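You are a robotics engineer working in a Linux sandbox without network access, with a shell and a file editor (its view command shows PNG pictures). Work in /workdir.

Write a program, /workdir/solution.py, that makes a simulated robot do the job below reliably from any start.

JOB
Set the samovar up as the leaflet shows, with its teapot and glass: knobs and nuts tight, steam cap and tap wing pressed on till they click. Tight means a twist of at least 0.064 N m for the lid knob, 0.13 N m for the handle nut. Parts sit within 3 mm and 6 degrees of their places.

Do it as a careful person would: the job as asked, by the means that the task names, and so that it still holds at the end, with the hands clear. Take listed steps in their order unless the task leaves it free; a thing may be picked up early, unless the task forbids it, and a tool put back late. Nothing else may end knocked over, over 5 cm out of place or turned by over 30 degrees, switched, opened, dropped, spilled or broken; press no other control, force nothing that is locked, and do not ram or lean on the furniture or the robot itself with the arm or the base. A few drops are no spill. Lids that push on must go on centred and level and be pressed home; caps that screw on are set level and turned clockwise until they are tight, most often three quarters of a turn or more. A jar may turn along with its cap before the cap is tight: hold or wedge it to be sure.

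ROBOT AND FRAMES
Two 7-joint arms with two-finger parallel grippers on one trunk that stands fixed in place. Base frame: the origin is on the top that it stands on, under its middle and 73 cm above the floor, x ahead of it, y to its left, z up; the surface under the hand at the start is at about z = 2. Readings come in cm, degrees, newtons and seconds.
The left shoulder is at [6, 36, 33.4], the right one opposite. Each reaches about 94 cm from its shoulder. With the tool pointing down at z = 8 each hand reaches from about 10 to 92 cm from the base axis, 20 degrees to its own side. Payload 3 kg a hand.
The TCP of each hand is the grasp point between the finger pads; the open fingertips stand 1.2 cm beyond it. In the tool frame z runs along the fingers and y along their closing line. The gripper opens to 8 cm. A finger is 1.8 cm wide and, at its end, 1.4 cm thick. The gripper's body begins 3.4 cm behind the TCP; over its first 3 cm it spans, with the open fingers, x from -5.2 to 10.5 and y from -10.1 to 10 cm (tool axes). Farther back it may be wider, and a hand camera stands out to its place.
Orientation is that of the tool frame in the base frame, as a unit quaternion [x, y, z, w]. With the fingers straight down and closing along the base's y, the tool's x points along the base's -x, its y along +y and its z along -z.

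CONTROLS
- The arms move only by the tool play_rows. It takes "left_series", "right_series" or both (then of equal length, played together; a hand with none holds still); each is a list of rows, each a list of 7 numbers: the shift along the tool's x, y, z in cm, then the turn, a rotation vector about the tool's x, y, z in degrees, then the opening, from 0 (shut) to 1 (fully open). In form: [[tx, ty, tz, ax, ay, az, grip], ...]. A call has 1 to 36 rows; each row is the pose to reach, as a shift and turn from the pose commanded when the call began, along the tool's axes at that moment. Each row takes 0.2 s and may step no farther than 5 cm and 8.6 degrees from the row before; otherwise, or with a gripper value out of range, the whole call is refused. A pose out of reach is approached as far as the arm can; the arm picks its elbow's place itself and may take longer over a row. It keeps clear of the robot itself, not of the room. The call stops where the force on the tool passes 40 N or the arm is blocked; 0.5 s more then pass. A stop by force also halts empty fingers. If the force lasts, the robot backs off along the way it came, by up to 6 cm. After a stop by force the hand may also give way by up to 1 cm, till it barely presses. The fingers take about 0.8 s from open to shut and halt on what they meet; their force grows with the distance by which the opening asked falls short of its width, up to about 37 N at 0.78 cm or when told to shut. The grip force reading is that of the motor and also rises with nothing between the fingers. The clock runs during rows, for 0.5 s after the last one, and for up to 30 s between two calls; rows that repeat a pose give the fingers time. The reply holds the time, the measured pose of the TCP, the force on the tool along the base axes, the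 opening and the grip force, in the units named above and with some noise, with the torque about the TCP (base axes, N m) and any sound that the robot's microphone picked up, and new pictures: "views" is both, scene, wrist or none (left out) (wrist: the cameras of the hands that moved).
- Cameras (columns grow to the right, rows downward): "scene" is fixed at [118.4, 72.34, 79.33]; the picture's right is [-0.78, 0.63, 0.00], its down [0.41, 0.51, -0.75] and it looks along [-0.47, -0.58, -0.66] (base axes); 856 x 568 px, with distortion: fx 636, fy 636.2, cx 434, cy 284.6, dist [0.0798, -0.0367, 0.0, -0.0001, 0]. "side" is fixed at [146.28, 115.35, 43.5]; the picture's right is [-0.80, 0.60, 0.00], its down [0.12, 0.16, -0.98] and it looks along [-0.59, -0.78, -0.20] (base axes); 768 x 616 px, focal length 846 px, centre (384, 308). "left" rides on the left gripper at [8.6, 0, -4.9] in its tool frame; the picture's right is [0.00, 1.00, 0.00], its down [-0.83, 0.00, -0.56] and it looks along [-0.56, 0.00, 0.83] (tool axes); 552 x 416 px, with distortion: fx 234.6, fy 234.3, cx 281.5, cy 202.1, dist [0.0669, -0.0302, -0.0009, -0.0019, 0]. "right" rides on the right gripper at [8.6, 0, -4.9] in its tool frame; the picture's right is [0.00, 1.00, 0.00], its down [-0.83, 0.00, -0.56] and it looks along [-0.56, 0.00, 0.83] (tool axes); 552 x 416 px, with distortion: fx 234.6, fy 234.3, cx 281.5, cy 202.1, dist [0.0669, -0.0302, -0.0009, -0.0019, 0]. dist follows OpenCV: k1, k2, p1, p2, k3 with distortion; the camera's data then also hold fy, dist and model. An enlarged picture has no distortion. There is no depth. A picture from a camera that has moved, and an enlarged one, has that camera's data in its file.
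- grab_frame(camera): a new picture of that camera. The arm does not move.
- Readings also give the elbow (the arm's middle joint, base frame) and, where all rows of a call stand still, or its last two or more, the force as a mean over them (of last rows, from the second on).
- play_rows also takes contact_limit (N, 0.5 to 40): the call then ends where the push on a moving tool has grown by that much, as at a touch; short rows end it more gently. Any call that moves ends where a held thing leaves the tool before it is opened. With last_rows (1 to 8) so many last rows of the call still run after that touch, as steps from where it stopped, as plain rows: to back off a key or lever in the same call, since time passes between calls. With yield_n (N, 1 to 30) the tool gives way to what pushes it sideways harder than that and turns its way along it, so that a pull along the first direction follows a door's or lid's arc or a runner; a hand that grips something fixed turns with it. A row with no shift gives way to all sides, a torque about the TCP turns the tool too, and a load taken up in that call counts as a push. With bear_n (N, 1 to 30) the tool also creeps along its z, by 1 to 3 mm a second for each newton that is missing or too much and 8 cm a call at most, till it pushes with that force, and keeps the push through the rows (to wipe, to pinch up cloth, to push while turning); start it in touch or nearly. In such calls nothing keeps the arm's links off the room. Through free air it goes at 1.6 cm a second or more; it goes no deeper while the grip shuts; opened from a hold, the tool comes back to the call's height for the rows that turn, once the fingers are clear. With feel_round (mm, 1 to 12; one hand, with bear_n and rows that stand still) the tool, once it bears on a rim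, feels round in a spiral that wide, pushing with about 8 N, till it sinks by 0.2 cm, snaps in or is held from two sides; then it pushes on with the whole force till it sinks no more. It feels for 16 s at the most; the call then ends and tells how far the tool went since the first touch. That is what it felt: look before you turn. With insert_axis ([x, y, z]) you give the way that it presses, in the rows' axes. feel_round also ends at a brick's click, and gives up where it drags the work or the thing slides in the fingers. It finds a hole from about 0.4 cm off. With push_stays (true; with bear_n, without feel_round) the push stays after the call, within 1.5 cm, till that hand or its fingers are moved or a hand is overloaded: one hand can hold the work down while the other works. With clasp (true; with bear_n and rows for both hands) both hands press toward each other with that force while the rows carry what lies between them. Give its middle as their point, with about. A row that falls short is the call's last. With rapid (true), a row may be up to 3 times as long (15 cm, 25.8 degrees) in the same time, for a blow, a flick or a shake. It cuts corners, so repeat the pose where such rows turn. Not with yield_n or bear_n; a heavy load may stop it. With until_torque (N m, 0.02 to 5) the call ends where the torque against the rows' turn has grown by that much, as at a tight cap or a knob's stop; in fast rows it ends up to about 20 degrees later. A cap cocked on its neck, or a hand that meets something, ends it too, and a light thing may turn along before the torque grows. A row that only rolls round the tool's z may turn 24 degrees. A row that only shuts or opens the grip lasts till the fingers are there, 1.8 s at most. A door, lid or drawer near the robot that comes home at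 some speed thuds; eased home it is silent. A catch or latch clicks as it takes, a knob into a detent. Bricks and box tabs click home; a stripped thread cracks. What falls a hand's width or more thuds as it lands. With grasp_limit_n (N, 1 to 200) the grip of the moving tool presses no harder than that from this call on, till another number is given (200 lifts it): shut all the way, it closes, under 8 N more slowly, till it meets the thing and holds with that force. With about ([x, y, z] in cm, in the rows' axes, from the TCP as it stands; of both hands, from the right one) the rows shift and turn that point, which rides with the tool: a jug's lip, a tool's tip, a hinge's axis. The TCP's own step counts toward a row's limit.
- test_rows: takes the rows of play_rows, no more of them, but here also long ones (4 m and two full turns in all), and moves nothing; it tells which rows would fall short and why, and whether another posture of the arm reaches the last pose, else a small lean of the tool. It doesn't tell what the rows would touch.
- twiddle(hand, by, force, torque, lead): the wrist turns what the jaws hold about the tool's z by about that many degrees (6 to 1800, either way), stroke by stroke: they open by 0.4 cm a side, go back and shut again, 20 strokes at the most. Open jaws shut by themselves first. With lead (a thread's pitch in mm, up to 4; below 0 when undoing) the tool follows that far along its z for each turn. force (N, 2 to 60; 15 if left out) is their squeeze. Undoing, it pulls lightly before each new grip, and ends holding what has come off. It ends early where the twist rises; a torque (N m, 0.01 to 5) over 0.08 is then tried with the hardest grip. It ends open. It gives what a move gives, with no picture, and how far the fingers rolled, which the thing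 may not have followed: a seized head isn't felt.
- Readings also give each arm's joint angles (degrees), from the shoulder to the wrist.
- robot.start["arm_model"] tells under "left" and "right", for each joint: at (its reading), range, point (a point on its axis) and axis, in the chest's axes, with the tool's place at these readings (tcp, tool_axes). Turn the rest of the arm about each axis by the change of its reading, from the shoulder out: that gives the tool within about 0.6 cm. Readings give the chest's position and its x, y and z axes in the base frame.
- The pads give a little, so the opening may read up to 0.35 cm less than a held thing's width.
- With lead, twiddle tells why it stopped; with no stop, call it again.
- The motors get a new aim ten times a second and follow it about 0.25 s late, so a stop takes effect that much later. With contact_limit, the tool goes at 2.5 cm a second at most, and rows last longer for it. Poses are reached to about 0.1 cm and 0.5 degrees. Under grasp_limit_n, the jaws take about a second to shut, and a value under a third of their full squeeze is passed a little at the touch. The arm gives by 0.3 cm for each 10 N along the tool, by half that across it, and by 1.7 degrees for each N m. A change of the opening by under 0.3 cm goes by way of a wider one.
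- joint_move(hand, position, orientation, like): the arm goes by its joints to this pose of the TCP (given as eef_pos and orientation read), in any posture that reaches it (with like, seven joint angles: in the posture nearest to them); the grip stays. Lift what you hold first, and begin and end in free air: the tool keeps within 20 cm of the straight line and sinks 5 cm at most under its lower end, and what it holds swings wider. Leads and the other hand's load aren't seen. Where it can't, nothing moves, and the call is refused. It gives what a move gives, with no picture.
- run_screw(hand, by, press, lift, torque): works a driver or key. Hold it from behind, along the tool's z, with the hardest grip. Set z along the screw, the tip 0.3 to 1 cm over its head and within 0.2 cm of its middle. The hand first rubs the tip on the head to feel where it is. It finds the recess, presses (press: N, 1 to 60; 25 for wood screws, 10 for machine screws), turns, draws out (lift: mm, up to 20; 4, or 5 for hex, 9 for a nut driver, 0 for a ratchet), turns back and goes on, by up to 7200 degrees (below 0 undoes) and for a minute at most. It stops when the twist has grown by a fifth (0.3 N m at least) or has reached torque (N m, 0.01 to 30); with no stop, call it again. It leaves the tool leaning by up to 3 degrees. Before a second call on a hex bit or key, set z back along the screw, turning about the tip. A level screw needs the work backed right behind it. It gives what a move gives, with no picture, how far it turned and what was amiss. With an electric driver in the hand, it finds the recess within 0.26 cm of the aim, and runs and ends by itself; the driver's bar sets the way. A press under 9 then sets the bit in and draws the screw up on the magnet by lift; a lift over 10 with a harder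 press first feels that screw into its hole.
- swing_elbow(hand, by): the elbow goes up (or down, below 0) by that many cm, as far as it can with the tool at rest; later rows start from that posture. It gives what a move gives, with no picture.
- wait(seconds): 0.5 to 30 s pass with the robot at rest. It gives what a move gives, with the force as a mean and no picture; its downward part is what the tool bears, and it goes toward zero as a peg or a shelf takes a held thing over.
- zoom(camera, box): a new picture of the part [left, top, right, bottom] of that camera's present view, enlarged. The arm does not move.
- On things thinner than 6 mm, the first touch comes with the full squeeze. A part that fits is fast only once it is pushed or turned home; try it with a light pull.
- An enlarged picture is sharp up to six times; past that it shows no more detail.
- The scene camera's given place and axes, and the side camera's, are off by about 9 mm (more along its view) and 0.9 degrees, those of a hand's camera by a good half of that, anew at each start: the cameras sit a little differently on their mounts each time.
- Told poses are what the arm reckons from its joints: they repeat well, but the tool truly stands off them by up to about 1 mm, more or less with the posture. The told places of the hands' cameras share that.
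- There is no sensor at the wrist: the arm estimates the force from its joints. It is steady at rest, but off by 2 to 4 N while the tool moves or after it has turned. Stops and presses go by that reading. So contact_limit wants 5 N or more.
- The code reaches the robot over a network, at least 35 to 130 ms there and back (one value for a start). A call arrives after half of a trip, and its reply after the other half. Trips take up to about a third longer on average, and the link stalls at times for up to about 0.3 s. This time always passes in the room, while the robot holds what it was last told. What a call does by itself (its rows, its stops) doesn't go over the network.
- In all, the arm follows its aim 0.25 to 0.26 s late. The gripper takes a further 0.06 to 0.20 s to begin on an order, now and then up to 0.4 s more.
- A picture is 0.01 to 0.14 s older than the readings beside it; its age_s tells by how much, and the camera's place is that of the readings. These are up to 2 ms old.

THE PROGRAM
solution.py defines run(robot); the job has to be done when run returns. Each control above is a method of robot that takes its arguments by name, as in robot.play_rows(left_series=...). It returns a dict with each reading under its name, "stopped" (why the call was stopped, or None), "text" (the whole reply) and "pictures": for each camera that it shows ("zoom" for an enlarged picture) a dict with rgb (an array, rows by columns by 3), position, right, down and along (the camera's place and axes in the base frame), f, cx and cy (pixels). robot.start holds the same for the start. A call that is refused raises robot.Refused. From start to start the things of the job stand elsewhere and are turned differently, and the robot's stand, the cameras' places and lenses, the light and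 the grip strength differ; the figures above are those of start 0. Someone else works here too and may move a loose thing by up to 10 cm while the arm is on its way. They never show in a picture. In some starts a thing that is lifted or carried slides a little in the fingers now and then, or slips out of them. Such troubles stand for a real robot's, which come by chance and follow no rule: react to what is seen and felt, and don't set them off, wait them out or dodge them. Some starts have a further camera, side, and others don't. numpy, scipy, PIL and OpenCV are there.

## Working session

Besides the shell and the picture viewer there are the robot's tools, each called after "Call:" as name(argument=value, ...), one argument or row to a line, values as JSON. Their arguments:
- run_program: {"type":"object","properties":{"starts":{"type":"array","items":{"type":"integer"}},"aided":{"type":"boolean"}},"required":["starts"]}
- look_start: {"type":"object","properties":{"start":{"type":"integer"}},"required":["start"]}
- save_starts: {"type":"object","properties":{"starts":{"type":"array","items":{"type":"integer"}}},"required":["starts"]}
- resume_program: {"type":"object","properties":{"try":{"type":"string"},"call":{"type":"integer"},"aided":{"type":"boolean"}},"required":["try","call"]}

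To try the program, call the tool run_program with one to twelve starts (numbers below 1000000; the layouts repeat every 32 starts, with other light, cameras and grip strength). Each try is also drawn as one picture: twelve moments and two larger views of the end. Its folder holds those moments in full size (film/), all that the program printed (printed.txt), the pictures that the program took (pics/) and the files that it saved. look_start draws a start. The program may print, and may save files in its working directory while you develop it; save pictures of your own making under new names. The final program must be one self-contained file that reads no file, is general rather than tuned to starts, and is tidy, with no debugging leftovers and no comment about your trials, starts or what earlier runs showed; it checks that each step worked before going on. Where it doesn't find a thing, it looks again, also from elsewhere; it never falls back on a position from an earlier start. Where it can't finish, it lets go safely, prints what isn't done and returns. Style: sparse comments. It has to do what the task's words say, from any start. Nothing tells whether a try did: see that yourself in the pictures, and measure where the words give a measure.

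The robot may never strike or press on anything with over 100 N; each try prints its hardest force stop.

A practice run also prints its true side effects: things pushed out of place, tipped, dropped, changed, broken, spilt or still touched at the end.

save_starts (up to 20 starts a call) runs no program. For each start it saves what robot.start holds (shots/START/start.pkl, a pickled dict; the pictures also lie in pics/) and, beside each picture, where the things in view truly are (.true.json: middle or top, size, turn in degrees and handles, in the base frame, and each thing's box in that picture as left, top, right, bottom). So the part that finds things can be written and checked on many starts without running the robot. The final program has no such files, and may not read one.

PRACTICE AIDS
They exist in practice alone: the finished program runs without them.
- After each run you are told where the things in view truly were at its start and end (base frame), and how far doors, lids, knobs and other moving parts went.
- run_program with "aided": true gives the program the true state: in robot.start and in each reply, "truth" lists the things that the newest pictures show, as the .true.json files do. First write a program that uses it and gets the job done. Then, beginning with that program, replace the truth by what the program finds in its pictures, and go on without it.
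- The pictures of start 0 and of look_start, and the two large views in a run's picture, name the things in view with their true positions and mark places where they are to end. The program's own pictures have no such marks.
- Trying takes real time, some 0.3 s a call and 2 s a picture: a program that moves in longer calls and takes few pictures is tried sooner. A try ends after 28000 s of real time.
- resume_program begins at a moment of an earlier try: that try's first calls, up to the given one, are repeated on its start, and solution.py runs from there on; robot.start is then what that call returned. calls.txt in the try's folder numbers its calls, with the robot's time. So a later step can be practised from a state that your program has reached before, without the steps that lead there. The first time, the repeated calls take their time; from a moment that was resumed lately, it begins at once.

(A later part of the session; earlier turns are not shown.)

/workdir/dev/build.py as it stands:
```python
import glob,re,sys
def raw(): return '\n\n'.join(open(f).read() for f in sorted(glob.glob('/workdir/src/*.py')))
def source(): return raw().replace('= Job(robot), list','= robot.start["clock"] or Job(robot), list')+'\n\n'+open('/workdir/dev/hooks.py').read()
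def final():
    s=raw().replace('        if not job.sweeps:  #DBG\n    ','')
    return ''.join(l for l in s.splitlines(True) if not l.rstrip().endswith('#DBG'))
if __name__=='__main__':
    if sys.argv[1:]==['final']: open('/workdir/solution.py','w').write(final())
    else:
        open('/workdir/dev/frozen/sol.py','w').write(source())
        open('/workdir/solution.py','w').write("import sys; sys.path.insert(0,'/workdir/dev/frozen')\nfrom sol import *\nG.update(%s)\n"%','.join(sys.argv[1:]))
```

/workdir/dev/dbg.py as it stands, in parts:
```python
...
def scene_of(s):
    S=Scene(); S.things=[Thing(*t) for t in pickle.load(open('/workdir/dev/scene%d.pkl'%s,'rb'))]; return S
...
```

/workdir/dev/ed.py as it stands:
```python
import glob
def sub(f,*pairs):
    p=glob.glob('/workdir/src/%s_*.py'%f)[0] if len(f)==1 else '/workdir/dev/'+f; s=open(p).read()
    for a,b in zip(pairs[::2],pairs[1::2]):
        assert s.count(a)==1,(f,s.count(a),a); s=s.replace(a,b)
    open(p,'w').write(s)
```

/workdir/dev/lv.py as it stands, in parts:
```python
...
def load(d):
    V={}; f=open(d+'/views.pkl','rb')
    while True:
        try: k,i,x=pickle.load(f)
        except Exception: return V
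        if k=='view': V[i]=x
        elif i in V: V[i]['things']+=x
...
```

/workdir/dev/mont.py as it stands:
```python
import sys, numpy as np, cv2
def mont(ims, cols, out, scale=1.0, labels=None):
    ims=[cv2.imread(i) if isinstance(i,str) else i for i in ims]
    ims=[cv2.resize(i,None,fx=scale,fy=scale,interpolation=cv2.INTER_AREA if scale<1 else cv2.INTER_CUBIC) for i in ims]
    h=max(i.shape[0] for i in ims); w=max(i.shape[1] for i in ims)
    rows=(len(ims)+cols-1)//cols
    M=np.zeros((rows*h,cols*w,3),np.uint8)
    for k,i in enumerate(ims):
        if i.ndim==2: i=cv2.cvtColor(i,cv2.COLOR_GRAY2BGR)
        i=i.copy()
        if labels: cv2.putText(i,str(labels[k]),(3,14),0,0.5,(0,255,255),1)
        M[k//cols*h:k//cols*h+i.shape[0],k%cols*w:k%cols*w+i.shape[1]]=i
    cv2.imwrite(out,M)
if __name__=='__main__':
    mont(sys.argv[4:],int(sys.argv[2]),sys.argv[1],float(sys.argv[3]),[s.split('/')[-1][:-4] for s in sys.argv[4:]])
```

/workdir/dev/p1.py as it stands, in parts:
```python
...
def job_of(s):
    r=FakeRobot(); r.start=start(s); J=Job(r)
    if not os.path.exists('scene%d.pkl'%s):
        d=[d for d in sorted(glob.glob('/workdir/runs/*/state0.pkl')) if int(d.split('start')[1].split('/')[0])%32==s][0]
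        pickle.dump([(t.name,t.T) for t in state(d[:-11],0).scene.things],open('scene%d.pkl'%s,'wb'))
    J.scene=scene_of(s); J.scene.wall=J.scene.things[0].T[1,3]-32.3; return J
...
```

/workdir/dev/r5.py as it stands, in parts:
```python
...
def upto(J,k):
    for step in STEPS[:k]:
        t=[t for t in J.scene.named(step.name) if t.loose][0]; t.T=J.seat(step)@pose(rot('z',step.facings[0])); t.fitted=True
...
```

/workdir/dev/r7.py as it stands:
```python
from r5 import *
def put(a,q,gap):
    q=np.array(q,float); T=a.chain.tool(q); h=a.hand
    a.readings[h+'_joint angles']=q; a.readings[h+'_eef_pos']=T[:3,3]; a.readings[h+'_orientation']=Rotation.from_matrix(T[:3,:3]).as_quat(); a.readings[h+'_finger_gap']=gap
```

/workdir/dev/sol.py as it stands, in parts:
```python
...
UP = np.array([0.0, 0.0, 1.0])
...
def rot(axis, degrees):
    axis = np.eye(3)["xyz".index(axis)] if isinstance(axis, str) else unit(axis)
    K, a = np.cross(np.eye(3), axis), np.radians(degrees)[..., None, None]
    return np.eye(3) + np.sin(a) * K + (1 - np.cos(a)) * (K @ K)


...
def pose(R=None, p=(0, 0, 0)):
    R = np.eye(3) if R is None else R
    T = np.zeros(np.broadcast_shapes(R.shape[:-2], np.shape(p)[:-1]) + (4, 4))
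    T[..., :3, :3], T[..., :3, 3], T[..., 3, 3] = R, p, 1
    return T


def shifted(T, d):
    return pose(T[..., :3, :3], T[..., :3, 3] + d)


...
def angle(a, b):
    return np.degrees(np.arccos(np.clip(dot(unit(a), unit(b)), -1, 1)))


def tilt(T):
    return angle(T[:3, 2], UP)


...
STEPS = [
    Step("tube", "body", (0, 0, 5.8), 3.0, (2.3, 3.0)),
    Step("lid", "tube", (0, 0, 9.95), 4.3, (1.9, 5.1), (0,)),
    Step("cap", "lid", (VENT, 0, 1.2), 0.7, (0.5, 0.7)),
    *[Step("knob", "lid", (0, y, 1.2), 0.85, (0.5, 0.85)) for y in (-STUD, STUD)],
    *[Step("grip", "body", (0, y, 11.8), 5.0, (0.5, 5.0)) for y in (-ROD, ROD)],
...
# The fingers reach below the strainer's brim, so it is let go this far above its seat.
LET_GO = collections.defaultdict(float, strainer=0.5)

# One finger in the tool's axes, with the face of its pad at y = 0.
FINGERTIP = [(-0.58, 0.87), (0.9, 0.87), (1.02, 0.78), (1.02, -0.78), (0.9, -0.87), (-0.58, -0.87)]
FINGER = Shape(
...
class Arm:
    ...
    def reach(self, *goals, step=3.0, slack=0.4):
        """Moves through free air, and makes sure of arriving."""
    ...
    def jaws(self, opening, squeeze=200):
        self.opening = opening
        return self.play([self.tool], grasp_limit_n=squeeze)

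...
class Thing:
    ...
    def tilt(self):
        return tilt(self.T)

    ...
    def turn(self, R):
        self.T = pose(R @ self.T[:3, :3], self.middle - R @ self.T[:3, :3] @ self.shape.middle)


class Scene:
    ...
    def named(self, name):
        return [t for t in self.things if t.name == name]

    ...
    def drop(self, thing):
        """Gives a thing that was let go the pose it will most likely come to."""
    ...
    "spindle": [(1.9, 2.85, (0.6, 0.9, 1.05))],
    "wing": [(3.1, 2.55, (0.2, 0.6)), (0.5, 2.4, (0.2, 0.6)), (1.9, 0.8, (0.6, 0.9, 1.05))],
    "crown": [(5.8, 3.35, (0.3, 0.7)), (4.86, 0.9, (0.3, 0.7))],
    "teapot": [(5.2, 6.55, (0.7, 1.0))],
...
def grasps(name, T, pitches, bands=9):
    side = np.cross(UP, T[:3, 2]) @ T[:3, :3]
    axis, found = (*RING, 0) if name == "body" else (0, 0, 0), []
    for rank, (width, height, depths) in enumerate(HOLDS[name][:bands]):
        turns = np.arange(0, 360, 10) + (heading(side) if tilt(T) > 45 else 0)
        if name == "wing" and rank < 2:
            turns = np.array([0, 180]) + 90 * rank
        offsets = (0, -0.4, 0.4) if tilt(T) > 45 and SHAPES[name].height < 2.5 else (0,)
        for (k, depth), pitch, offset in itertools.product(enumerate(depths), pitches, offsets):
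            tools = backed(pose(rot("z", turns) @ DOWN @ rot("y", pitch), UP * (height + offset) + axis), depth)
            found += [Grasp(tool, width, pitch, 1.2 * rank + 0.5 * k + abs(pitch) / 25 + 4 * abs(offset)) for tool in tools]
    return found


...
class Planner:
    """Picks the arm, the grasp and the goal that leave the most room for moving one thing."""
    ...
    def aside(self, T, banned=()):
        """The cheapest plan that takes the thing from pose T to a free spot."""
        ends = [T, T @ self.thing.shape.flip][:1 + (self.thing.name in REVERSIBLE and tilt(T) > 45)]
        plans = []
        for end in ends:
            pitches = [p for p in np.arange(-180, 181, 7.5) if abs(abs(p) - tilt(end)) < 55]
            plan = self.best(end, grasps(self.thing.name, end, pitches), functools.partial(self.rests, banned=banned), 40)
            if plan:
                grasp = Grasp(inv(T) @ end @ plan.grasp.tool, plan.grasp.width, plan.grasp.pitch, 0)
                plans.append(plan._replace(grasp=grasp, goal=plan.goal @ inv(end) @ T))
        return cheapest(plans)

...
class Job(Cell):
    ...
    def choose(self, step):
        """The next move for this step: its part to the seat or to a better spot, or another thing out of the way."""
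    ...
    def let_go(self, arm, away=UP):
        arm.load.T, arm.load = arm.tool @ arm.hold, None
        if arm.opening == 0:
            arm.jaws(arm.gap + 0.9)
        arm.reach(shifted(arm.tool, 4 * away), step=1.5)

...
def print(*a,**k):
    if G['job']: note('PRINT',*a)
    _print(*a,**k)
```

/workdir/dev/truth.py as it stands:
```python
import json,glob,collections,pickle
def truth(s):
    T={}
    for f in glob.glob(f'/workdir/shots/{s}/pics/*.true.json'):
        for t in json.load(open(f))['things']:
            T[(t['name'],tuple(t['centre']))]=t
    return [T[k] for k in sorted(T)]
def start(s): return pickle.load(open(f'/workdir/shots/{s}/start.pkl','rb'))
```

```bash
cd /workdir/dev; awk '/STEP 10/,/STEP 11/' ../runs/036_start59/log.txt | cut -c1-150 | head -24; echo; awk '/^531/,/STEP 11/' ../runs/028_start27/log.txt | cut -c1-150 | head -24; cat > s8.py <<'EOF'
from r7 import *
import dbg
def show(p): return p and '%s c%.1f p%d w%.1f t%d lean%d %s'%(p.arm.hand[0],p.cost,p.grasp.pitch,p.grasp.width,tilt(p.goal)+.5,angle((p.thing.T@p.grasp.tool)[:3,2],-UP),p.goal[:3,3].round(0))
def cases(L,spots):
    J=job_of(L); upto(J,10); w=J.scene.named('wing')[0]
    for x,y,yaw in spots:
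        w.T=pose(rot('z',yaw)@rot('y',100)@rot('z',90),(x,y,3)); J.scene.drop(w); yield J,w
if __name__=='__main__':
    for J,w in cases(27,[(48,-15,0),(60,-22,120)]):
        t=time.time(); p=Planner(J.scene,J.arms,w).aside(w.T); print(w.T[:3,3],w.tilt,w.T[2,:3],show(p),'%.0fs'%(time.time()-t))
EOF
timeout 100 python s8.py
```

```text
485|952 ==== STEP 10 wing
485|952 PLAN wing stage [57.00 -22.68 3.94] t100 left cost 39.51 pitch -127 w 1.90 yaw -7 -90 cpu 149
489|965 measure wing [-0.12 -0.08 -0.01 -0.23 1.92 0.35] at [87.34 31.01 3.25] tilt 110.39 sup [0.60 0.62] [271, 269, 15] v122,123
492|970 took [-0.03 0.04 0.01 0.06 0.07 0.14] gap -0.10 f [-0.10 0.90 -0.50]
499|986 lower [0.00 0.03 0.01 0.09 0.31 0.07] f [0.60 1.90 -0.20] gap 1.80 False
501|988 PLAN wing stage [58.58 -21.65 3.00] t11 right cost 17.12 pitch 67 w 1.90 yaw 89 180 cpu 151
510|1005 measure wing [0.09 -0.01 0.40 -1.75 0.74 -2.90] at [57.02 -23.13 3.99] tilt 102.71 sup [0.50 0.54] [114, 83, 0] v124,125
513|1011 took [-0.11 0.01 -0.06 0.09 0.10 -0.14] gap -0.10 f [-0.20 -0.30 1.70]
514|1013 route fault 0.10
529|1036 lower [0.06 -0.02 -0.04 -0.01 -0.07 -0.05] f [-1.20 -1.50 2.00] gap 1.80 False
531|1039 PLAN wing seat right cost 1.13 pitch -12 w 3.10 yaw 172 194 cpu 153
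540|1050 measure wing [-0.10 -0.24 -0.02 0.00 0.00 4.92] at [59.07 -21.39 2.78] tilt 2.44 sup [0.17 0.20] [0, 0, 0] v126,127
540|1050 PRINT the wing is not where it was; looking again
550|1073 SCENE wing 86 (57,-22) LACKS [] cpu 155.47
550|1073 PLAN wing seat left cost 1.28 pitch -12 w 3.10 yaw -41 -165 cpu 155
558|1087 measure wing [0.05 -0.03 0.07 -0.00 -0.00 1.82] at [57.34 -21.88 2.87] tilt 0.45 sup [0.62 0.53] [236, 233, 0] v132,133
561|1093 took [-0.02 -0.00 -0.00 0.00 0.06 -0.03] gap 0.02 f [1.40 -1.00 0.90]
568|1104 mate spindle [-0.05 -0.01 -0.01] -0.00 sup 0.62 v134,135
569|1104 hold -0.10 [-0.00 -0.03 -0.02 0.19 -0.77 0.04] gap 3.12 sup 0.57 v136
572|1110   ! play_rows [66.48 5.80 15.84] snap stopped in row 11 (left hand): the force on the tool changed by as much as was asked; the commanded pos
572|1110 lower [-0.04 0.01 0.03 0.17 -0.08 -0.13] f [-1.30 -1.40 0.60] gap 3.12 True
577|1115 measure wing [-0.08 0.01 0.07 -0.00 0.00 -0.10] at [66.53 5.83 13.15] tilt 0.32 sup [0.57 0.60] [218, 215, 0] v137,138
577|1115 VERIFY wing [0.12 0.07 0.23]
578|1116 ==== STEP 11 crown

531|794 measure wing [-0.13 -0.02 0.49 2.32 5.55 -3.50] at [48.53 -14.53 3.07] tilt 95.90 sup [0.34 0.45] [109, 0, 0] v130,131
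534|799 took [0.00 0.00 -0.02 -0.05 -0.16 -0.06] gap -0.11 f [-0.60 -0.90 0.40]
535|801 route fault 2.34
544|824 lower [0.03 0.06 -0.06 0.06 -0.13 0.01] f [2.40 -1.00 2.20] gap 1.79 False
546|827 PLAN wing seat right cost 1.20 pitch -12 w 3.10 yaw 148 194 cpu 131
554|836 measure wing [-0.16 0.37 -0.00 0.00 0.00 3.38] at [57.11 -21.16 2.80] tilt 5.39 sup [0.16 0.18] [0, 0, 0] v132,133
554|836 PRINT the wing is not where it was; looking again
564|857 SCENE wing 76 (57,-23) t76 LACKS [] cpu 136.23
564|857 PLAN wing stage [47.00 -14.60 2.00] t0 right cost 7.47 pitch -30 w 0.50 yaw -97 135 cpu 136
572|873 measure wing [0.03 -0.02 0.09 0.14 -0.51 0.35] at [57.46 -21.60 3.72] tilt 76.45 sup [0.55 0.62] [212, 209, 0] v138,139
575|878 took [-0.04 -0.00 -0.04 0.04 -0.11 0.01] gap -0.05 f [1.30 2.30 -0.60]
581|892 lower [0.01 -0.00 0.07 0.16 -0.15 0.01] f [-0.30 0.90 -0.20] gap 0.45 True
583|895 PLAN wing seat right cost 1.61 pitch -12 w 3.10 yaw 45 194 cpu 137
590|906 measure wing [0.06 0.00 0.09 -0.00 0.00 0.30] at [46.95 -14.64 2.09] tilt 0.26 sup [0.51 0.50] [187, 189, 0] v140,141
593|911 took [-0.03 0.08 0.05 0.41 -0.02 -0.03] gap 0.00 f [-1.00 -1.50 0.20]
602|925 mate spindle [-0.07 0.14 -0.00] 0.00 sup 0.54 v142,143
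603|925 hold -0.05 [-0.01 0.01 -0.01 0.03 0.30 -0.14] gap 3.10 sup 0.57 v144
606|931   ! play_rows [66.41 5.91 15.83] snap stopped in row 10 (right hand): the force on the tool changed by as much as was asked; the commanded pos
606|931 lower [0.05 0.01 0.06 -0.10 -0.09 0.28] f [-0.20 -1.10 1.50] gap 3.10 True
611|935 measure wing [-0.00 -0.03 0.09 0.00 0.00 -1.43] at [66.41 5.87 13.17] tilt 0.26 sup [0.48 0.52] [176, 175, 0] v145,146
611|935 VERIFY wing [0.05 0.09 1.15]
612|937 ==== STEP 11 crown
[ 48.019 -15.      2.923] 77.26205618688927 [-0.     0.975  0.22 ] r c6.7 p67 w0.5 t6 lean9 [ 57. -22.   3.] 1s
[ 59.991 -21.984   3.723] 77.26205618688928 [0.    0.975 0.22 ] r c5.7 p60 w0.5 t0 lean17 [ 62. -21.   3.] 1s
```

```bash
cd /workdir/dev; python - <<'EOF'
from ed import sub
sub('h','''(1.9, 0.8, (0.6, 0.9, 1.05))],
    "crown"''','''(3.1, 2.1, (0.9, 1.0, 1.1)), (1.9, 0.8, (0.6, 0.9, 1.05))],
    "crown"''',
'''        if name == "wing" and rank < 2:''','''        if name == "wing" and rank < 3:''',
'''            pitches = [p for p in np.arange(-180, 181, 7.5) if abs(abs(p) - tilt(end)) < 55]''',
'''            pitches = [p for p in np.arange(-180, 181, 2.5 if self.thing.name == "wing" else 7.5) if abs(abs(p) - tilt(end)) < 55]''')
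sub('c','''LET_GO = collections.defaultdict(float, strainer=0.5)
''','''LET_GO = collections.defaultdict(float, strainer=0.5)
# The fingers open at least this far to come clear of the wing's blade.
RELEASE = collections.defaultdict(float, wing=4.0)
''')
sub('k','''            arm.jaws(arm.gap + 0.9)
        arm.reach(shifted''','''            arm.jaws(opening)
        arm.reach(shifted''',
'''        arm.load.T, arm.load = arm.tool @ arm.hold, None
''','''        opening = max(arm.gap + 0.9, RELEASE[arm.load.name])
        arm.load.T, arm.load = arm.tool @ arm.hold, None
''')
sub('s8.py',"@rot('z',90),(x,y,3))",",(x,y,3))","cases(27,[(48,-15,0),(60,-22,120)])","cases(int(sys.argv[1]),[(48,-15,0),(48,-15,180),(60,-22,120),(60,-22,240),(57,-21,0),(72,-20,60),(86,-10,0),(66,-40,300)])")
EOF
(timeout 200 python s8.py 27 > /tmp/a.txt 2>&1 & timeout 200 python s8.py 15 > /tmp/b.txt 2>&1; wait); cut -c1-160 /tmp/a.txt /tmp/b.txt
```

```text
[ 48.027 -15.      3.192] 103.75663257322886 [-0.971  0.    -0.238] r c16.8 p87 w3.1 t90 lean16 [ 59. -22.   4.] 3s
[ 47.973 -15.      3.192] 103.75663257322886 [-0.971 -0.    -0.238] r c16.8 p90 w3.1 t90 lean13 [ 59. -22.   4.] 3s
[ 59.987 -21.977   3.992] 103.75663257322886 [-0.971  0.    -0.238] l c16.3 p85 w3.1 t90 lean18 [ 64. -21.   4.] 3s
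[ 59.987 -22.023   3.992] 103.75663257322886 [-0.971 -0.    -0.238] r c10.4 p75 w3.1 t12 lean28 [ 62. -21.   3.] 2s
[ 57.027 -21.      3.992] 103.75663257322886 [-0.971  0.    -0.238] r c9.4 p72 w3.1 t12 lean31 [ 62. -21.   3.] 2s
[ 72.013 -19.977   3.992] 103.75663257322886 [-0.971 -0.    -0.238] r c15.8 p-80 w3.1 t90 lean23 [ 68. -20.   4.] 2s
[ 86.027 -10.      3.192] 103.75663257322886 [-0.971  0.    -0.238] r c20.4 p142 w3.1 t90 lean38 [ 59. -25.   4.] 1s
[ 66.013 -40.023   3.192] 103.75663257322886 [-0.971  0.    -0.238] r c17.7 p-112 w3.1 t90 lean8 [ 65. -21.   4.] 1s
[ 48.027 -15.      3.192] 103.75663257322886 [-0.971  0.    -0.238] r c17.1 p-107 w3.1 t90 lean3 [ 49. -20.   3.] 3s
[ 47.973 -15.      3.192] 103.75663257322886 [-0.971 -0.    -0.238] r c16.5 p-92 w3.1 t90 lean11 [ 49. -20.   3.] 3s
[ 59.987 -21.977   3.192] 103.75663257322886 [-0.971  0.    -0.238] r c17.9 p-110 w3.1 t90 lean6 [ 49. -20.   3.] 1s
[ 59.987 -22.023   3.992] 103.75663257322886 [-0.971 -0.    -0.238] r c12.8 p75 w3.1 t12 lean28 [ 65. -28.   3.] 4s
[ 57.027 -21.      3.192] 103.75663257322886 [-0.971  0.    -0.238] r c21.8 p-122 w1.9 t90 lean20 [ 67. -28.   4.] 1s
[ 72.013 -19.977   3.192] 103.75663257322886 [-0.971 -0.    -0.238] r c17.9 p-97 w1.9 t90 lean11 [ 68. -28.   4.] 2s
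[ 86.027 -10.      3.192] 103.75663257322886 [-0.971  0.    -0.238] r c23.1 p-117 w1.9 t90 lean16 [ 68. -28.   4.] 1s
[ 66.013 -40.023   3.992] 103.75663257322886 [-0.971  0.    -0.238] r c17.9 p-82 w1.9 t90 lean21 [ 67. -28.   4.] 2s
```

```bash
cd /workdir/dev; cat > s9.py <<'EOF'
from s8 import *
rng=np.random.default_rng(int(sys.argv[1]))
for L in map(int,sys.argv[1:]):
  for J,w in cases(L,[(48,-15,rng.uniform(0,360)),(68,-22,rng.uniform(0,360))]+[None]*0):
    if L==27 and w.T[0,3]>60: w.T=scene_of(27).named('wing')[0].T
    t=time.time(); out=[]
    for k in range(6):
        try: p=J.choose(STEPS[10])
        except Trouble as e: out.append(str(e)); break
        out.append(p.thing.name[:2]+' '+show(p)+'R'*p.grasp.rough)
        if p.final or p.thing is J.body: break
        p.thing.T=shifted(p.goal,[*rng.normal(size=2)*.2,0]); p.thing.turn(rot('z',rng.normal()*4)); J.scene.drop(p.thing)
    print(L,'%.0fs'%(time.time()-t),' | '.join(out),flush=True)
EOF
(timeout 150 python s9.py 27 6 13 30 > /tmp/a.txt 2>&1 & timeout 150 python s9.py 15 9 24 2 > /tmp/b.txt 2>&1; wait); cut -c1-330 /tmp/a.txt /tmp/b.txt
```

```text
27 4s wi r c15.2 p72 w3.1 t12 lean31 [ 57. -22.   3.] | wi r c1.3 p-12 w3.1 t0 lean11 [66.  6. 13.]
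27 17s wi l c34.2 p-125 w3.1 t100 lean12 [ 64. -20.   4.] | wi r c11.9 p72 w3.1 t12 lean31 [ 66. -20.   3.] | wi r c1.3 p-12 w3.1 t0 lean11 [66.  6. 13.]
6 8s wi r c30.1 p-80 w3.1 t90 lean23 [ 59. -19.   4.] | wi r c12.6 p75 w3.1 t12 lean28 [ 57. -19.   3.] | wi l c1.3 p-12 w3.1 t0 lean11 [72.  5. 13.]
6 2s wi r c11.9 p72 w3.1 t12 lean31 [ 57. -25.   3.] | wi l c1.3 p-12 w3.1 t0 lean12 [72.  5. 13.]
13 8s wi r c31.4 p-100 w3.1 t90 lean3 [ 49. -18.   3.] | wi r c14.0 p75 w3.1 t12 lean28 [ 57. -25.   3.] | wi r c1.3 p-12 w3.1 t0 lean11 [69.  0. 13.]
13 8s wi r c32.0 p-90 w3.1 t90 lean13 [ 52. -22.   3.] | wi r c14.3 p72 w3.1 t12 lean31 [ 57. -25.   3.] | wi r c1.3 p-12 w3.1 t0 lean11 [69.  0. 13.]
30 2s wi r c12.6 p72 w3.1 t12 lean31 [47. -6.  2.] | wi r c1.6 p-12 w3.1 t0 lean12 [58.  3. 13.]
30 2s wi r c12.0 p72 w3.1 t12 lean31 [ 62. -17.   3.] | wi r c1.3 p-12 w3.1 t0 lean11 [58.  3. 13.]
15 3s wi r c12.2 p75 w3.1 t12 lean28 [ 57. -29.   3.] | wi r c1.3 p-12 w3.1 t0 lean11 [71. -4. 13.]
15 4s wi r c14.1 p72 w3.1 t12 lean31 [ 65. -28.   3.] | wi r c1.3 p-12 w3.1 t0 lean11 [71. -4. 13.]
9 13s wi r c30.7 p-92 w3.1 t90 lean11 [ 59. -27.   4.] | wi r c11.8 p75 w3.1 t12 lean28 [ 62. -17.   3.] | wi l c1.2 p-12 w3.1 t0 lean12 [68. 14. 13.]
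9 2s wi r c11.6 p72 w3.1 t12 lean31 [ 66. -17.   3.] | wi l c1.2 p-12 w3.1 t0 lean12 [68. 14. 13.]
24 3s wi r c14.3 p75 w3.1 t12 lean28 [ 60. -17.   3.] | wi l c3.3 p0 w3.1 t0 lean0 [80.  6. 13.]
24 3s wi r c14.5 p75 w3.1 t12 lean28 [ 63. -17.   3.] | wi l c3.4 p0 w3.1 t0 lean0 [80.  6. 13.]
2 2s wi r c15.3 p75 w3.1 t12 lean28 [ 58. -32.   3.] | wi r c1.3 p-12 w3.1 t0 lean11 [65. -5. 13.]
2 11s wi r c36.1 p-117 w3.1 t90 lean13 [ 53. -30.   3.] | wi r c14.7 p75 w3.1 t12 lean28 [ 58. -32.   3.] | wi r c1.3 p-12 w3.1 t0 lean11 [65. -5. 13.]
```

```bash
cd /workdir/dev; python build.py tries=7 minutes=9 "only={47195:[9,10],27:[9,10],59:[9,10]}"; cat ../solution.py
```

```text
import sys; sys.path.insert(0,'/workdir/dev/frozen')
from sol import *
G.update(tries=7,minutes=9,only={47195:[9,10],27:[9,10],59:[9,10]})
```

Call:
run_program(
  starts=[47195,27,59],
  aided=true,
)

```text
start 47195: the program crashed; ended at 215 s after 112 calls; force stops 0; side effects: samovar wing is still touched; picture: runs/044_start47195/film.png
truly, at the start (base frame, cm): samovar body middle [61.6, 4.6, 10.4], turned 104.0 degrees; fire tube middle [82.7, -29.5, 10.3], turned -77.0 degrees; samovar lid middle [52.3, -18.6, 4.1], turned 1.0 degrees; handle grip middle [68.9, -25.1, 4.8], turned 96.0 degrees; handle grip middle [61.6, -10.0, 3.0], turned 176.0 degrees; samovar crown middle [47.6, 27.6, 3.9], turned 163.0 degrees; tap spindle middle [78.6, 26.1, 4.9], turned 117.0 degrees; small teapot middle [61.1, 39.3, 6.3], turned 180.0 degrees; tea strainer middle [67.6, 31.3, 5.0], turned -2.0 degrees; small teapot lid middle [84.7, 10.1, 3.6], turned 25.0 degrees; glass holder middle [78.1, 50.7, 3.8], turned 53.0 degrees; waisted tea glass middle [75.3, 36.5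, 6.4], turned -95.0 degrees; lid knob middle [71.6, -43.6, 3.2], turned -100.0 degrees; handle nut middle [78.9, -12.1, 2.9], turned 0.0 degrees; lid knob middle [79.9, -2.4, 3.2], turned -46.0 degrees; handle nut middle [78.5, -37.9, 2.9], turned 89.0 degrees
truly, at the end (base frame, cm): samovar body middle [61.6, 4.6, 10.4], turned 104.0 degrees; fire tube middle [82.7, -29.5, 10.3], turned -77.0 degrees; samovar lid middle [52.3, -18.6, 4.1], turned 1.0 degrees; handle grip middle [68.9, -25.1, 4.8], turned 96.0 degrees; handle grip middle [61.6, -10.0, 3.0], turned 176.0 degrees; samovar crown middle [47.6, 27.6, 3.9], turned 163.0 degrees; tap spindle middle [66.5, 5.8, 11.8], turned 111.0 degrees; small teapot middle [61.1, 39.3, 6.3], turned 180.0 degrees; tea strainer middle [67.6, 31.3, 5.0], turned -2.0 degrees; small teapot lid middle [84.7, 10.1, 3.6], turned 25.0 degrees; glass holder middle [78.1, 50.7, 3.8], turned 53.0 degrees; waisted tea glass middle [75.3, 36.5, 6.4], turned -95.0 degrees; lid knob middle [71.6, -43.6, 3.2], turned -100.0 degrees; handle nut middle [78.9, -12.1, 2.9], turned 0.0 degrees; lid knob middle [79.9, -2.4, 3.2], turned -46.0 degrees; handle nut middle [78.5, -37.9, 2.9], turned 89.0 degrees
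watchdog

start 27: the program crashed; ended at 213 s after 113 calls; force stops 0; side effects: samovar wing is still touched; picture: runs/044_start27/film.png
truly, at the start (base frame, cm): samovar body middle [61.6, 4.6, 10.4], turned 104.0 degrees; fire tube middle [82.7, -29.5, 10.3], turned -77.0 degrees; samovar lid middle [52.3, -18.6, 4.1], turned 1.0 degrees; handle grip middle [68.9, -25.1, 4.8], turned 96.0 degrees; handle grip middle [61.6, -10.0, 3.0], turned 176.0 degrees; samovar crown middle [47.6, 27.6, 3.9], turned 163.0 degrees; tap spindle middle [78.6, 26.1, 4.9], turned 117.0 degrees; small teapot middle [61.1, 39.3, 6.3], turned 180.0 degrees; tea strainer middle [67.6, 31.3, 5.0], turned -2.0 degrees; small teapot lid middle [84.7, 10.1, 3.6], turned 25.0 degrees; glass holder middle [78.1, 50.7, 3.8], turned 53.0 degrees; waisted tea glass middle [75.3, 36.5, 6.4], turned -95.0 degrees; lid knob middle [71.6, -43.6, 3.2], turned -100.0 degrees; handle nut middle [78.9, -12.2, 2.9], turned 0.0 degrees; lid knob middle [79.9, -2.4, 3.2], turned -46.0 degrees; handle nut middle [78.5, -37.9, 2.9], turned 89.0 degrees
truly, at the end (base frame, cm): samovar body middle [61.6, 4.6, 10.4], turned 104.0 degrees; fire tube middle [82.7, -29.5, 10.3], turned -77.0 degrees; samovar lid middle [52.3, -18.6, 4.1], turned 1.0 degrees; handle grip middle [68.9, -25.1, 4.8], turned 96.0 degrees; handle grip middle [61.6, -10.0, 3.0], turned 176.0 degrees; samovar crown middle [47.6, 27.6, 3.9], turned 163.0 degrees; tap spindle middle [66.5, 5.8, 11.8], turned 121.0 degrees; small teapot middle [61.1, 39.3, 6.3], turned 180.0 degrees; tea strainer middle [67.6, 31.3, 5.0], turned -2.0 degrees; small teapot lid middle [84.7, 10.1, 3.6], turned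 25.0 degrees; glass holder middle [78.1, 50.7, 3.8], turned 53.0 degrees; waisted tea glass middle [75.3, 36.5, 6.4], turned -95.0 degrees; lid knob middle [71.6, -43.6, 3.2], turned -100.0 degrees; handle nut middle [78.9, -12.2, 2.9], turned 0.0 degrees; lid knob middle [79.9, -2.4, 3.2], turned -46.0 degrees; handle nut middle [78.5, -37.9, 2.9], turned 89.0 degrees
watchdog

start 59: the program crashed; ended at 274 s after 173 calls; force stops 0; side effects: samovar wing on the floor; picture: runs/044_start59/film.png
truly, at the start (base frame, cm): samovar body middle [61.6, 4.6, 10.4], turned 104.0 degrees; fire tube middle [82.7, -29.5, 10.3], turned -77.0 degrees; samovar lid middle [52.3, -18.6, 4.1], turned 1.0 degrees; handle grip middle [68.9, -25.1, 4.8], turned 96.0 degrees; handle grip middle [61.6, -10.0, 3.0], turned 176.0 degrees; samovar crown middle [47.6, 27.6, 3.9], turned 163.0 degrees; tap spindle middle [78.6, 26.1, 4.9], turned 117.0 degrees; small teapot middle [61.1, 39.3, 6.3], turned 180.0 degrees; tea strainer middle [67.6, 31.3, 5.0], turned -2.0 degrees; small teapot lid middle [84.7, 10.1, 3.6], turned 25.0 degrees; glass holder middle [78.1, 50.7, 3.8], turned 53.0 degrees; waisted tea glass middle [75.3, 36.5, 6.4], turned -95.0 degrees; lid knob middle [71.6, -43.6, 3.2], turned -100.0 degrees; handle nut middle [78.9, -12.1, 2.9], turned 0.0 degrees; lid knob middle [79.9, -2.4, 3.2], turned -46.0 degrees; handle nut middle [78.5, -37.9, 2.9], turned 89.0 degrees
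truly, at the end (base frame, cm): samovar body middle [61.6, 4.6, 10.4], turned 104.0 degrees; fire tube middle [82.7, -29.5, 10.3], turned -77.0 degrees; samovar lid middle [52.3, -18.6, 4.1], turned 1.0 degrees; handle grip middle [68.9, -25.1, 4.8], turned 96.0 degrees; handle grip middle [61.6, -10.0, 3.0], turned 176.0 degrees; samovar crown middle [47.6, 27.6, 3.9], turned 163.0 degrees; tap spindle middle [66.5, 5.8, 11.8], turned 171.0 degrees; small teapot middle [61.1, 39.3, 6.3], turned 180.0 degrees; tea strainer middle [67.6, 31.3, 5.0], turned -2.0 degrees; small teapot lid middle [84.7, 10.1, 3.6], turned 25.0 degrees; glass holder middle [78.1, 50.7, 3.8], turned 53.0 degrees; waisted tea glass middle [75.3, 36.5, 6.4], turned -95.0 degrees; lid knob middle [71.6, -43.6, 3.2], turned -100.0 degrees; handle nut middle [78.9, -12.1, 2.9], turned 0.0 degrees; lid knob middle [79.9, -2.4, 3.2], turned -46.0 degrees; handle nut middle [78.5, -37.9, 2.9], turned 89.0 degrees
the wing slipped out of the fingers; looking again
watchdog
```

```bash
cd /workdir; cp dev/final_043.py solution.py; for d in runs/044_*; do echo $d; awk '/STEP 10/,/END/' $d/log.txt | cut -c1-150 | head -30; done
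```

```text
runs/044_start27
96|125 ==== STEP 10 wing
96|125 PLAN wing stage [48.86 45.08 3.55] t108 left cost 4.06 pitch -14 w 3.19 yaw 0 -180 cpu 185
100|160 measure wing [-0.16 0.02 0.25 1.57 -1.10 4.67] at [87.33 30.89 3.31] tilt 110.17 sup [0.61 0.60] [253, 0, 0, 253] v47,48
100|160 replan 0.31
100|160 PLAN wing stage [48.86 45.14 3.62] t110 left cost 4.80 pitch 14 w 3.08 yaw -186 -6 cpu 245
107|202 measure wing [-0.12 0.01 -0.13 -0.08 2.10 -0.38] at [87.17 30.90 3.24] tilt 108.07 sup [0.57 0.57] [184, 171, 0, 184] v49,50
110|208 took [-0.02 0.04 0.01 -0.11 0.05 -0.17] gap 0.06 f [-0.80 0.50 0.60]
runs/044_start47195
97|129 ==== STEP 10 wing
97|129 PLAN wing stage [48.87 46.28 3.63] t110 left cost 4.03 pitch -14 w 3.16 yaw 0 -180 cpu 180
101|164 measure wing [0.06 0.08 0.17 0.46 0.52 -2.16] at [87.32 30.94 3.20] tilt 110.84 sup [0.56 0.59] [238, 226, 0, 238] v47,48
101|164 replan 0.26
101|164 PLAN wing stage [48.86 46.26 3.66] t110 left cost 5.49 pitch 21 w 3.07 yaw -186 -6 cpu 244
108|206 measure wing [0.10 -0.01 -0.16 3.07 -2.73 2.10] at [87.14 30.95 3.17] tilt 108.17 sup [0.54 0.47] [161, 151, 0, 161] v49,50
111|212 took [-0.06 -0.06 0.05 0.01 0.02 0.24] gap 0.07 f [0.10 0.70 0.70]
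runs/044_start59
93|129 ==== STEP 10 wing
93|129 PLAN wing stage [48.82 46.06 3.77] t112 left cost 5.60 pitch 21 w 3.13 yaw -186 -6 cpu 156
100|173 measure wing [0.24 -0.01 -0.19 -0.70 -4.88 -3.58] at [87.15 30.99 3.19] tilt 107.73 sup [0.59 0.51] [183, 146, 0, 183] v47,48
103|179 took [0.05 0.05 -0.01 0.01 -0.13 0.02] gap -0.01 f [1.30 -0.30 1.40]
104|181   ! play_rows [89.25 30.80 5.14] thud, thud stopped in row 6 (left hand): the held thing left the tool; the commanded pose is now the measured
104|181 PRINT the wing slipped out of the fingers; looking again
105|182   ! play_rows [89.28 30.76 5.10] thud, thud None 
123|216 SCENE  LACKS ['wing'] cpu 162.01
```

```bash
cd /workdir/dev; python - <<'EOF'
from ed import sub
sub('h','''        plans = []
        for end in ends:
            pitches = [p for p in np.arange(-180, 181, 2.5 if self.thing.name == "wing" else 7.5) if abs(abs(p) - tilt(end)) < 55]''',
'''        # A wing that lies flat can be stood up only within a narrow range of pitches.
        plans, spacing = [], 2.5 if self.thing.name == "wing" and 98 < tilt(T) < 107 else 7.5
        for end in ends:
            pitches = [p for p in np.arange(-180, 181, spacing) if abs(abs(p) - tilt(end)) < 55]''')
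EOF
grep -c slipped ../runs/036_start59/log.txt; (timeout 200 python mock.py 27 > /tmp/ma.txt 2>&1 & timeout 200 python mock.py 22 > /tmp/mb.txt 2>&1; wait); cut -c1-700 /tmp/ma.txt /tmp/mb.txt | tail; python build.py final; cd ..; python -c "import solution"; diff dev/final_043.py solution.py
```

```text
0
27 71s sim 887 calls 470 jm 57: knob(0>0) r5 p-15; knob(0>0) r5 p22; grip(90>0) r7 p60; nut(88>18) r15 p75; wing(112>100) l36 p-127 8s; wing(103>12) r14 p75; route fault 0.1; route fault 0.1 
22 71s sim 837 calls 443 jm 64: knob(89>90) r25 p-112; knob(90>6) r9 p60; spindle(0>0) l19 p56 11s; route fault 0.1; spindle l2 p12 8s; route fault 0.1 {'spindle:hand': 0.0}
373a374,375
> # The fingers open at least this far to come clear of the wing's blade.
> RELEASE = collections.defaultdict(float, wing=4.0)
1078c1080
<     "wing": [(3.1, 2.55, (0.2, 0.6)), (0.5, 2.4, (0.2, 0.6)), (1.9, 0.8, (0.6, 0.9, 1.05))],
---
>     "wing": [(3.1, 2.55, (0.2, 0.6)), (0.5, 2.4, (0.2, 0.6)), (3.1, 2.1, (0.9, 1.0, 1.1)), (1.9, 0.8, (0.6, 0.9, 1.05))],
1101c1103
<         if name == "wing" and rank < 2:
---
>         if name == "wing" and rank < 3:
1226c1228,1229
<         plans = []
---
>         # A wing that lies flat can be stood up only within a narrow range of pitches.
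>         plans, spacing = [], 2.5 if self.thing.name == "wing" and 98 < tilt(T) < 107 else 7.5
1228c1231
<             pitches = [p for p in np.arange(-180, 181, 7.5) if abs(abs(p) - tilt(end)) < 55]
---
>             pitches = [p for p in np.arange(-180, 181, spacing) if abs(abs(p) - tilt(end)) < 55]
1976a1980
>         opening = max(arm.gap + 0.9, RELEASE[arm.load.name])
1979c1983
<             arm.jaws(arm.gap + 0.9)
---
>             arm.jaws(opening)
```

```bash
cd /workdir/dev; python - <<'EOF'
from ed import sub
sub('h','''(3.1, 2.1, (0.9, 1.0, 1.1)), (1.9, 0.8, (0.6, 0.9, 1.05))],''','''(1.9, 0.8, (0.6, 0.9, 1.05)), (3.1, 2.1, (0.9, 1.0, 1.1))],''',
'''        if name == "wing" and rank < 3:
            turns = np.array([0, 180]) + 90 * rank''','''        if name == "wing" and height > 2:
            turns = np.array([0, 180]) + 90 * (width < 1)''')
EOF
(timeout 70 python s9.py 27 6 > /tmp/a.txt 2>&1 & timeout 70 python s9.py 15 9 2 > /tmp/b.txt 2>&1; wait); cut -c1-330 /tmp/a.txt /tmp/b.txt; python build.py final; cd ..; python -c "import solution"; cp solution.py dev/final_045.py
```

```text
27 3s wi r c16.8 p70 w1.9 t12 lean33 [ 57. -22.   3.] | wi l c1.3 p-12 w3.1 t0 lean12 [66.  6. 13.]
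27 16s wi l c34.9 p-120 w1.9 t100 lean7 [ 64. -20.   4.] | wi r c13.1 p72 w3.1 t12 lean31 [ 66. -20.   3.] | wi r c1.3 p-12 w3.1 t0 lean11 [66.  6. 13.]
6 8s wi r c31.4 p-85 w1.9 t90 lean21 [ 59. -19.   4.] | wi r c13.7 p75 w3.1 t12 lean28 [ 57. -19.   3.] | wi l c1.3 p-12 w3.1 t0 lean11 [72.  5. 13.]
6 2s wi r c13.1 p72 w3.1 t12 lean31 [ 57. -25.   3.] | wi l c1.3 p-12 w3.1 t0 lean12 [72.  5. 13.]
15 3s wi r c13.4 p75 w3.1 t12 lean28 [ 57. -29.   3.] | wi r c1.3 p-12 w3.1 t0 lean11 [71. -4. 13.]
15 3s wi r c15.1 p75 w3.1 t12 lean28 [ 65. -28.   3.] | wi r c1.3 p-12 w3.1 t0 lean11 [71. -4. 13.]
9 8s wi r c32.5 p90 w1.9 t90 lean13 [ 63. -17.   4.] | wi r c15.5 p75 w3.1 t12 lean28 [ 64. -17.   3.] | wi l c1.2 p-12 w3.1 t0 lean12 [68. 14. 13.]
9 2s wi r c12.8 p72 w3.1 t12 lean31 [ 66. -17.   3.] | wi l c1.2 p-12 w3.1 t0 lean12 [68. 14. 13.]
2 12s wi r c6.1 p-14 w4.4 t104 lean13 [ 48. -29.   3.]R | wi r c16.7 p75 w3.1 t12 lean28 [ 58. -32.   3.] | wi r c1.3 p-12 w3.1 t0 lean12 [65. -5. 13.]
2 8s wi r c34.0 p-107 w1.9 t90 lean10 [ 69. -28.   4.] | wi r c29.9 p82 w1.9 t90 lean21 [ 60. -33.   4.] | wi r c13.2 p75 w3.1 t12 lean28 [ 61. -32.   3.] | wi r c1.3 p-12 w3.1 t0 lean11 [65. -5. 13.]
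```

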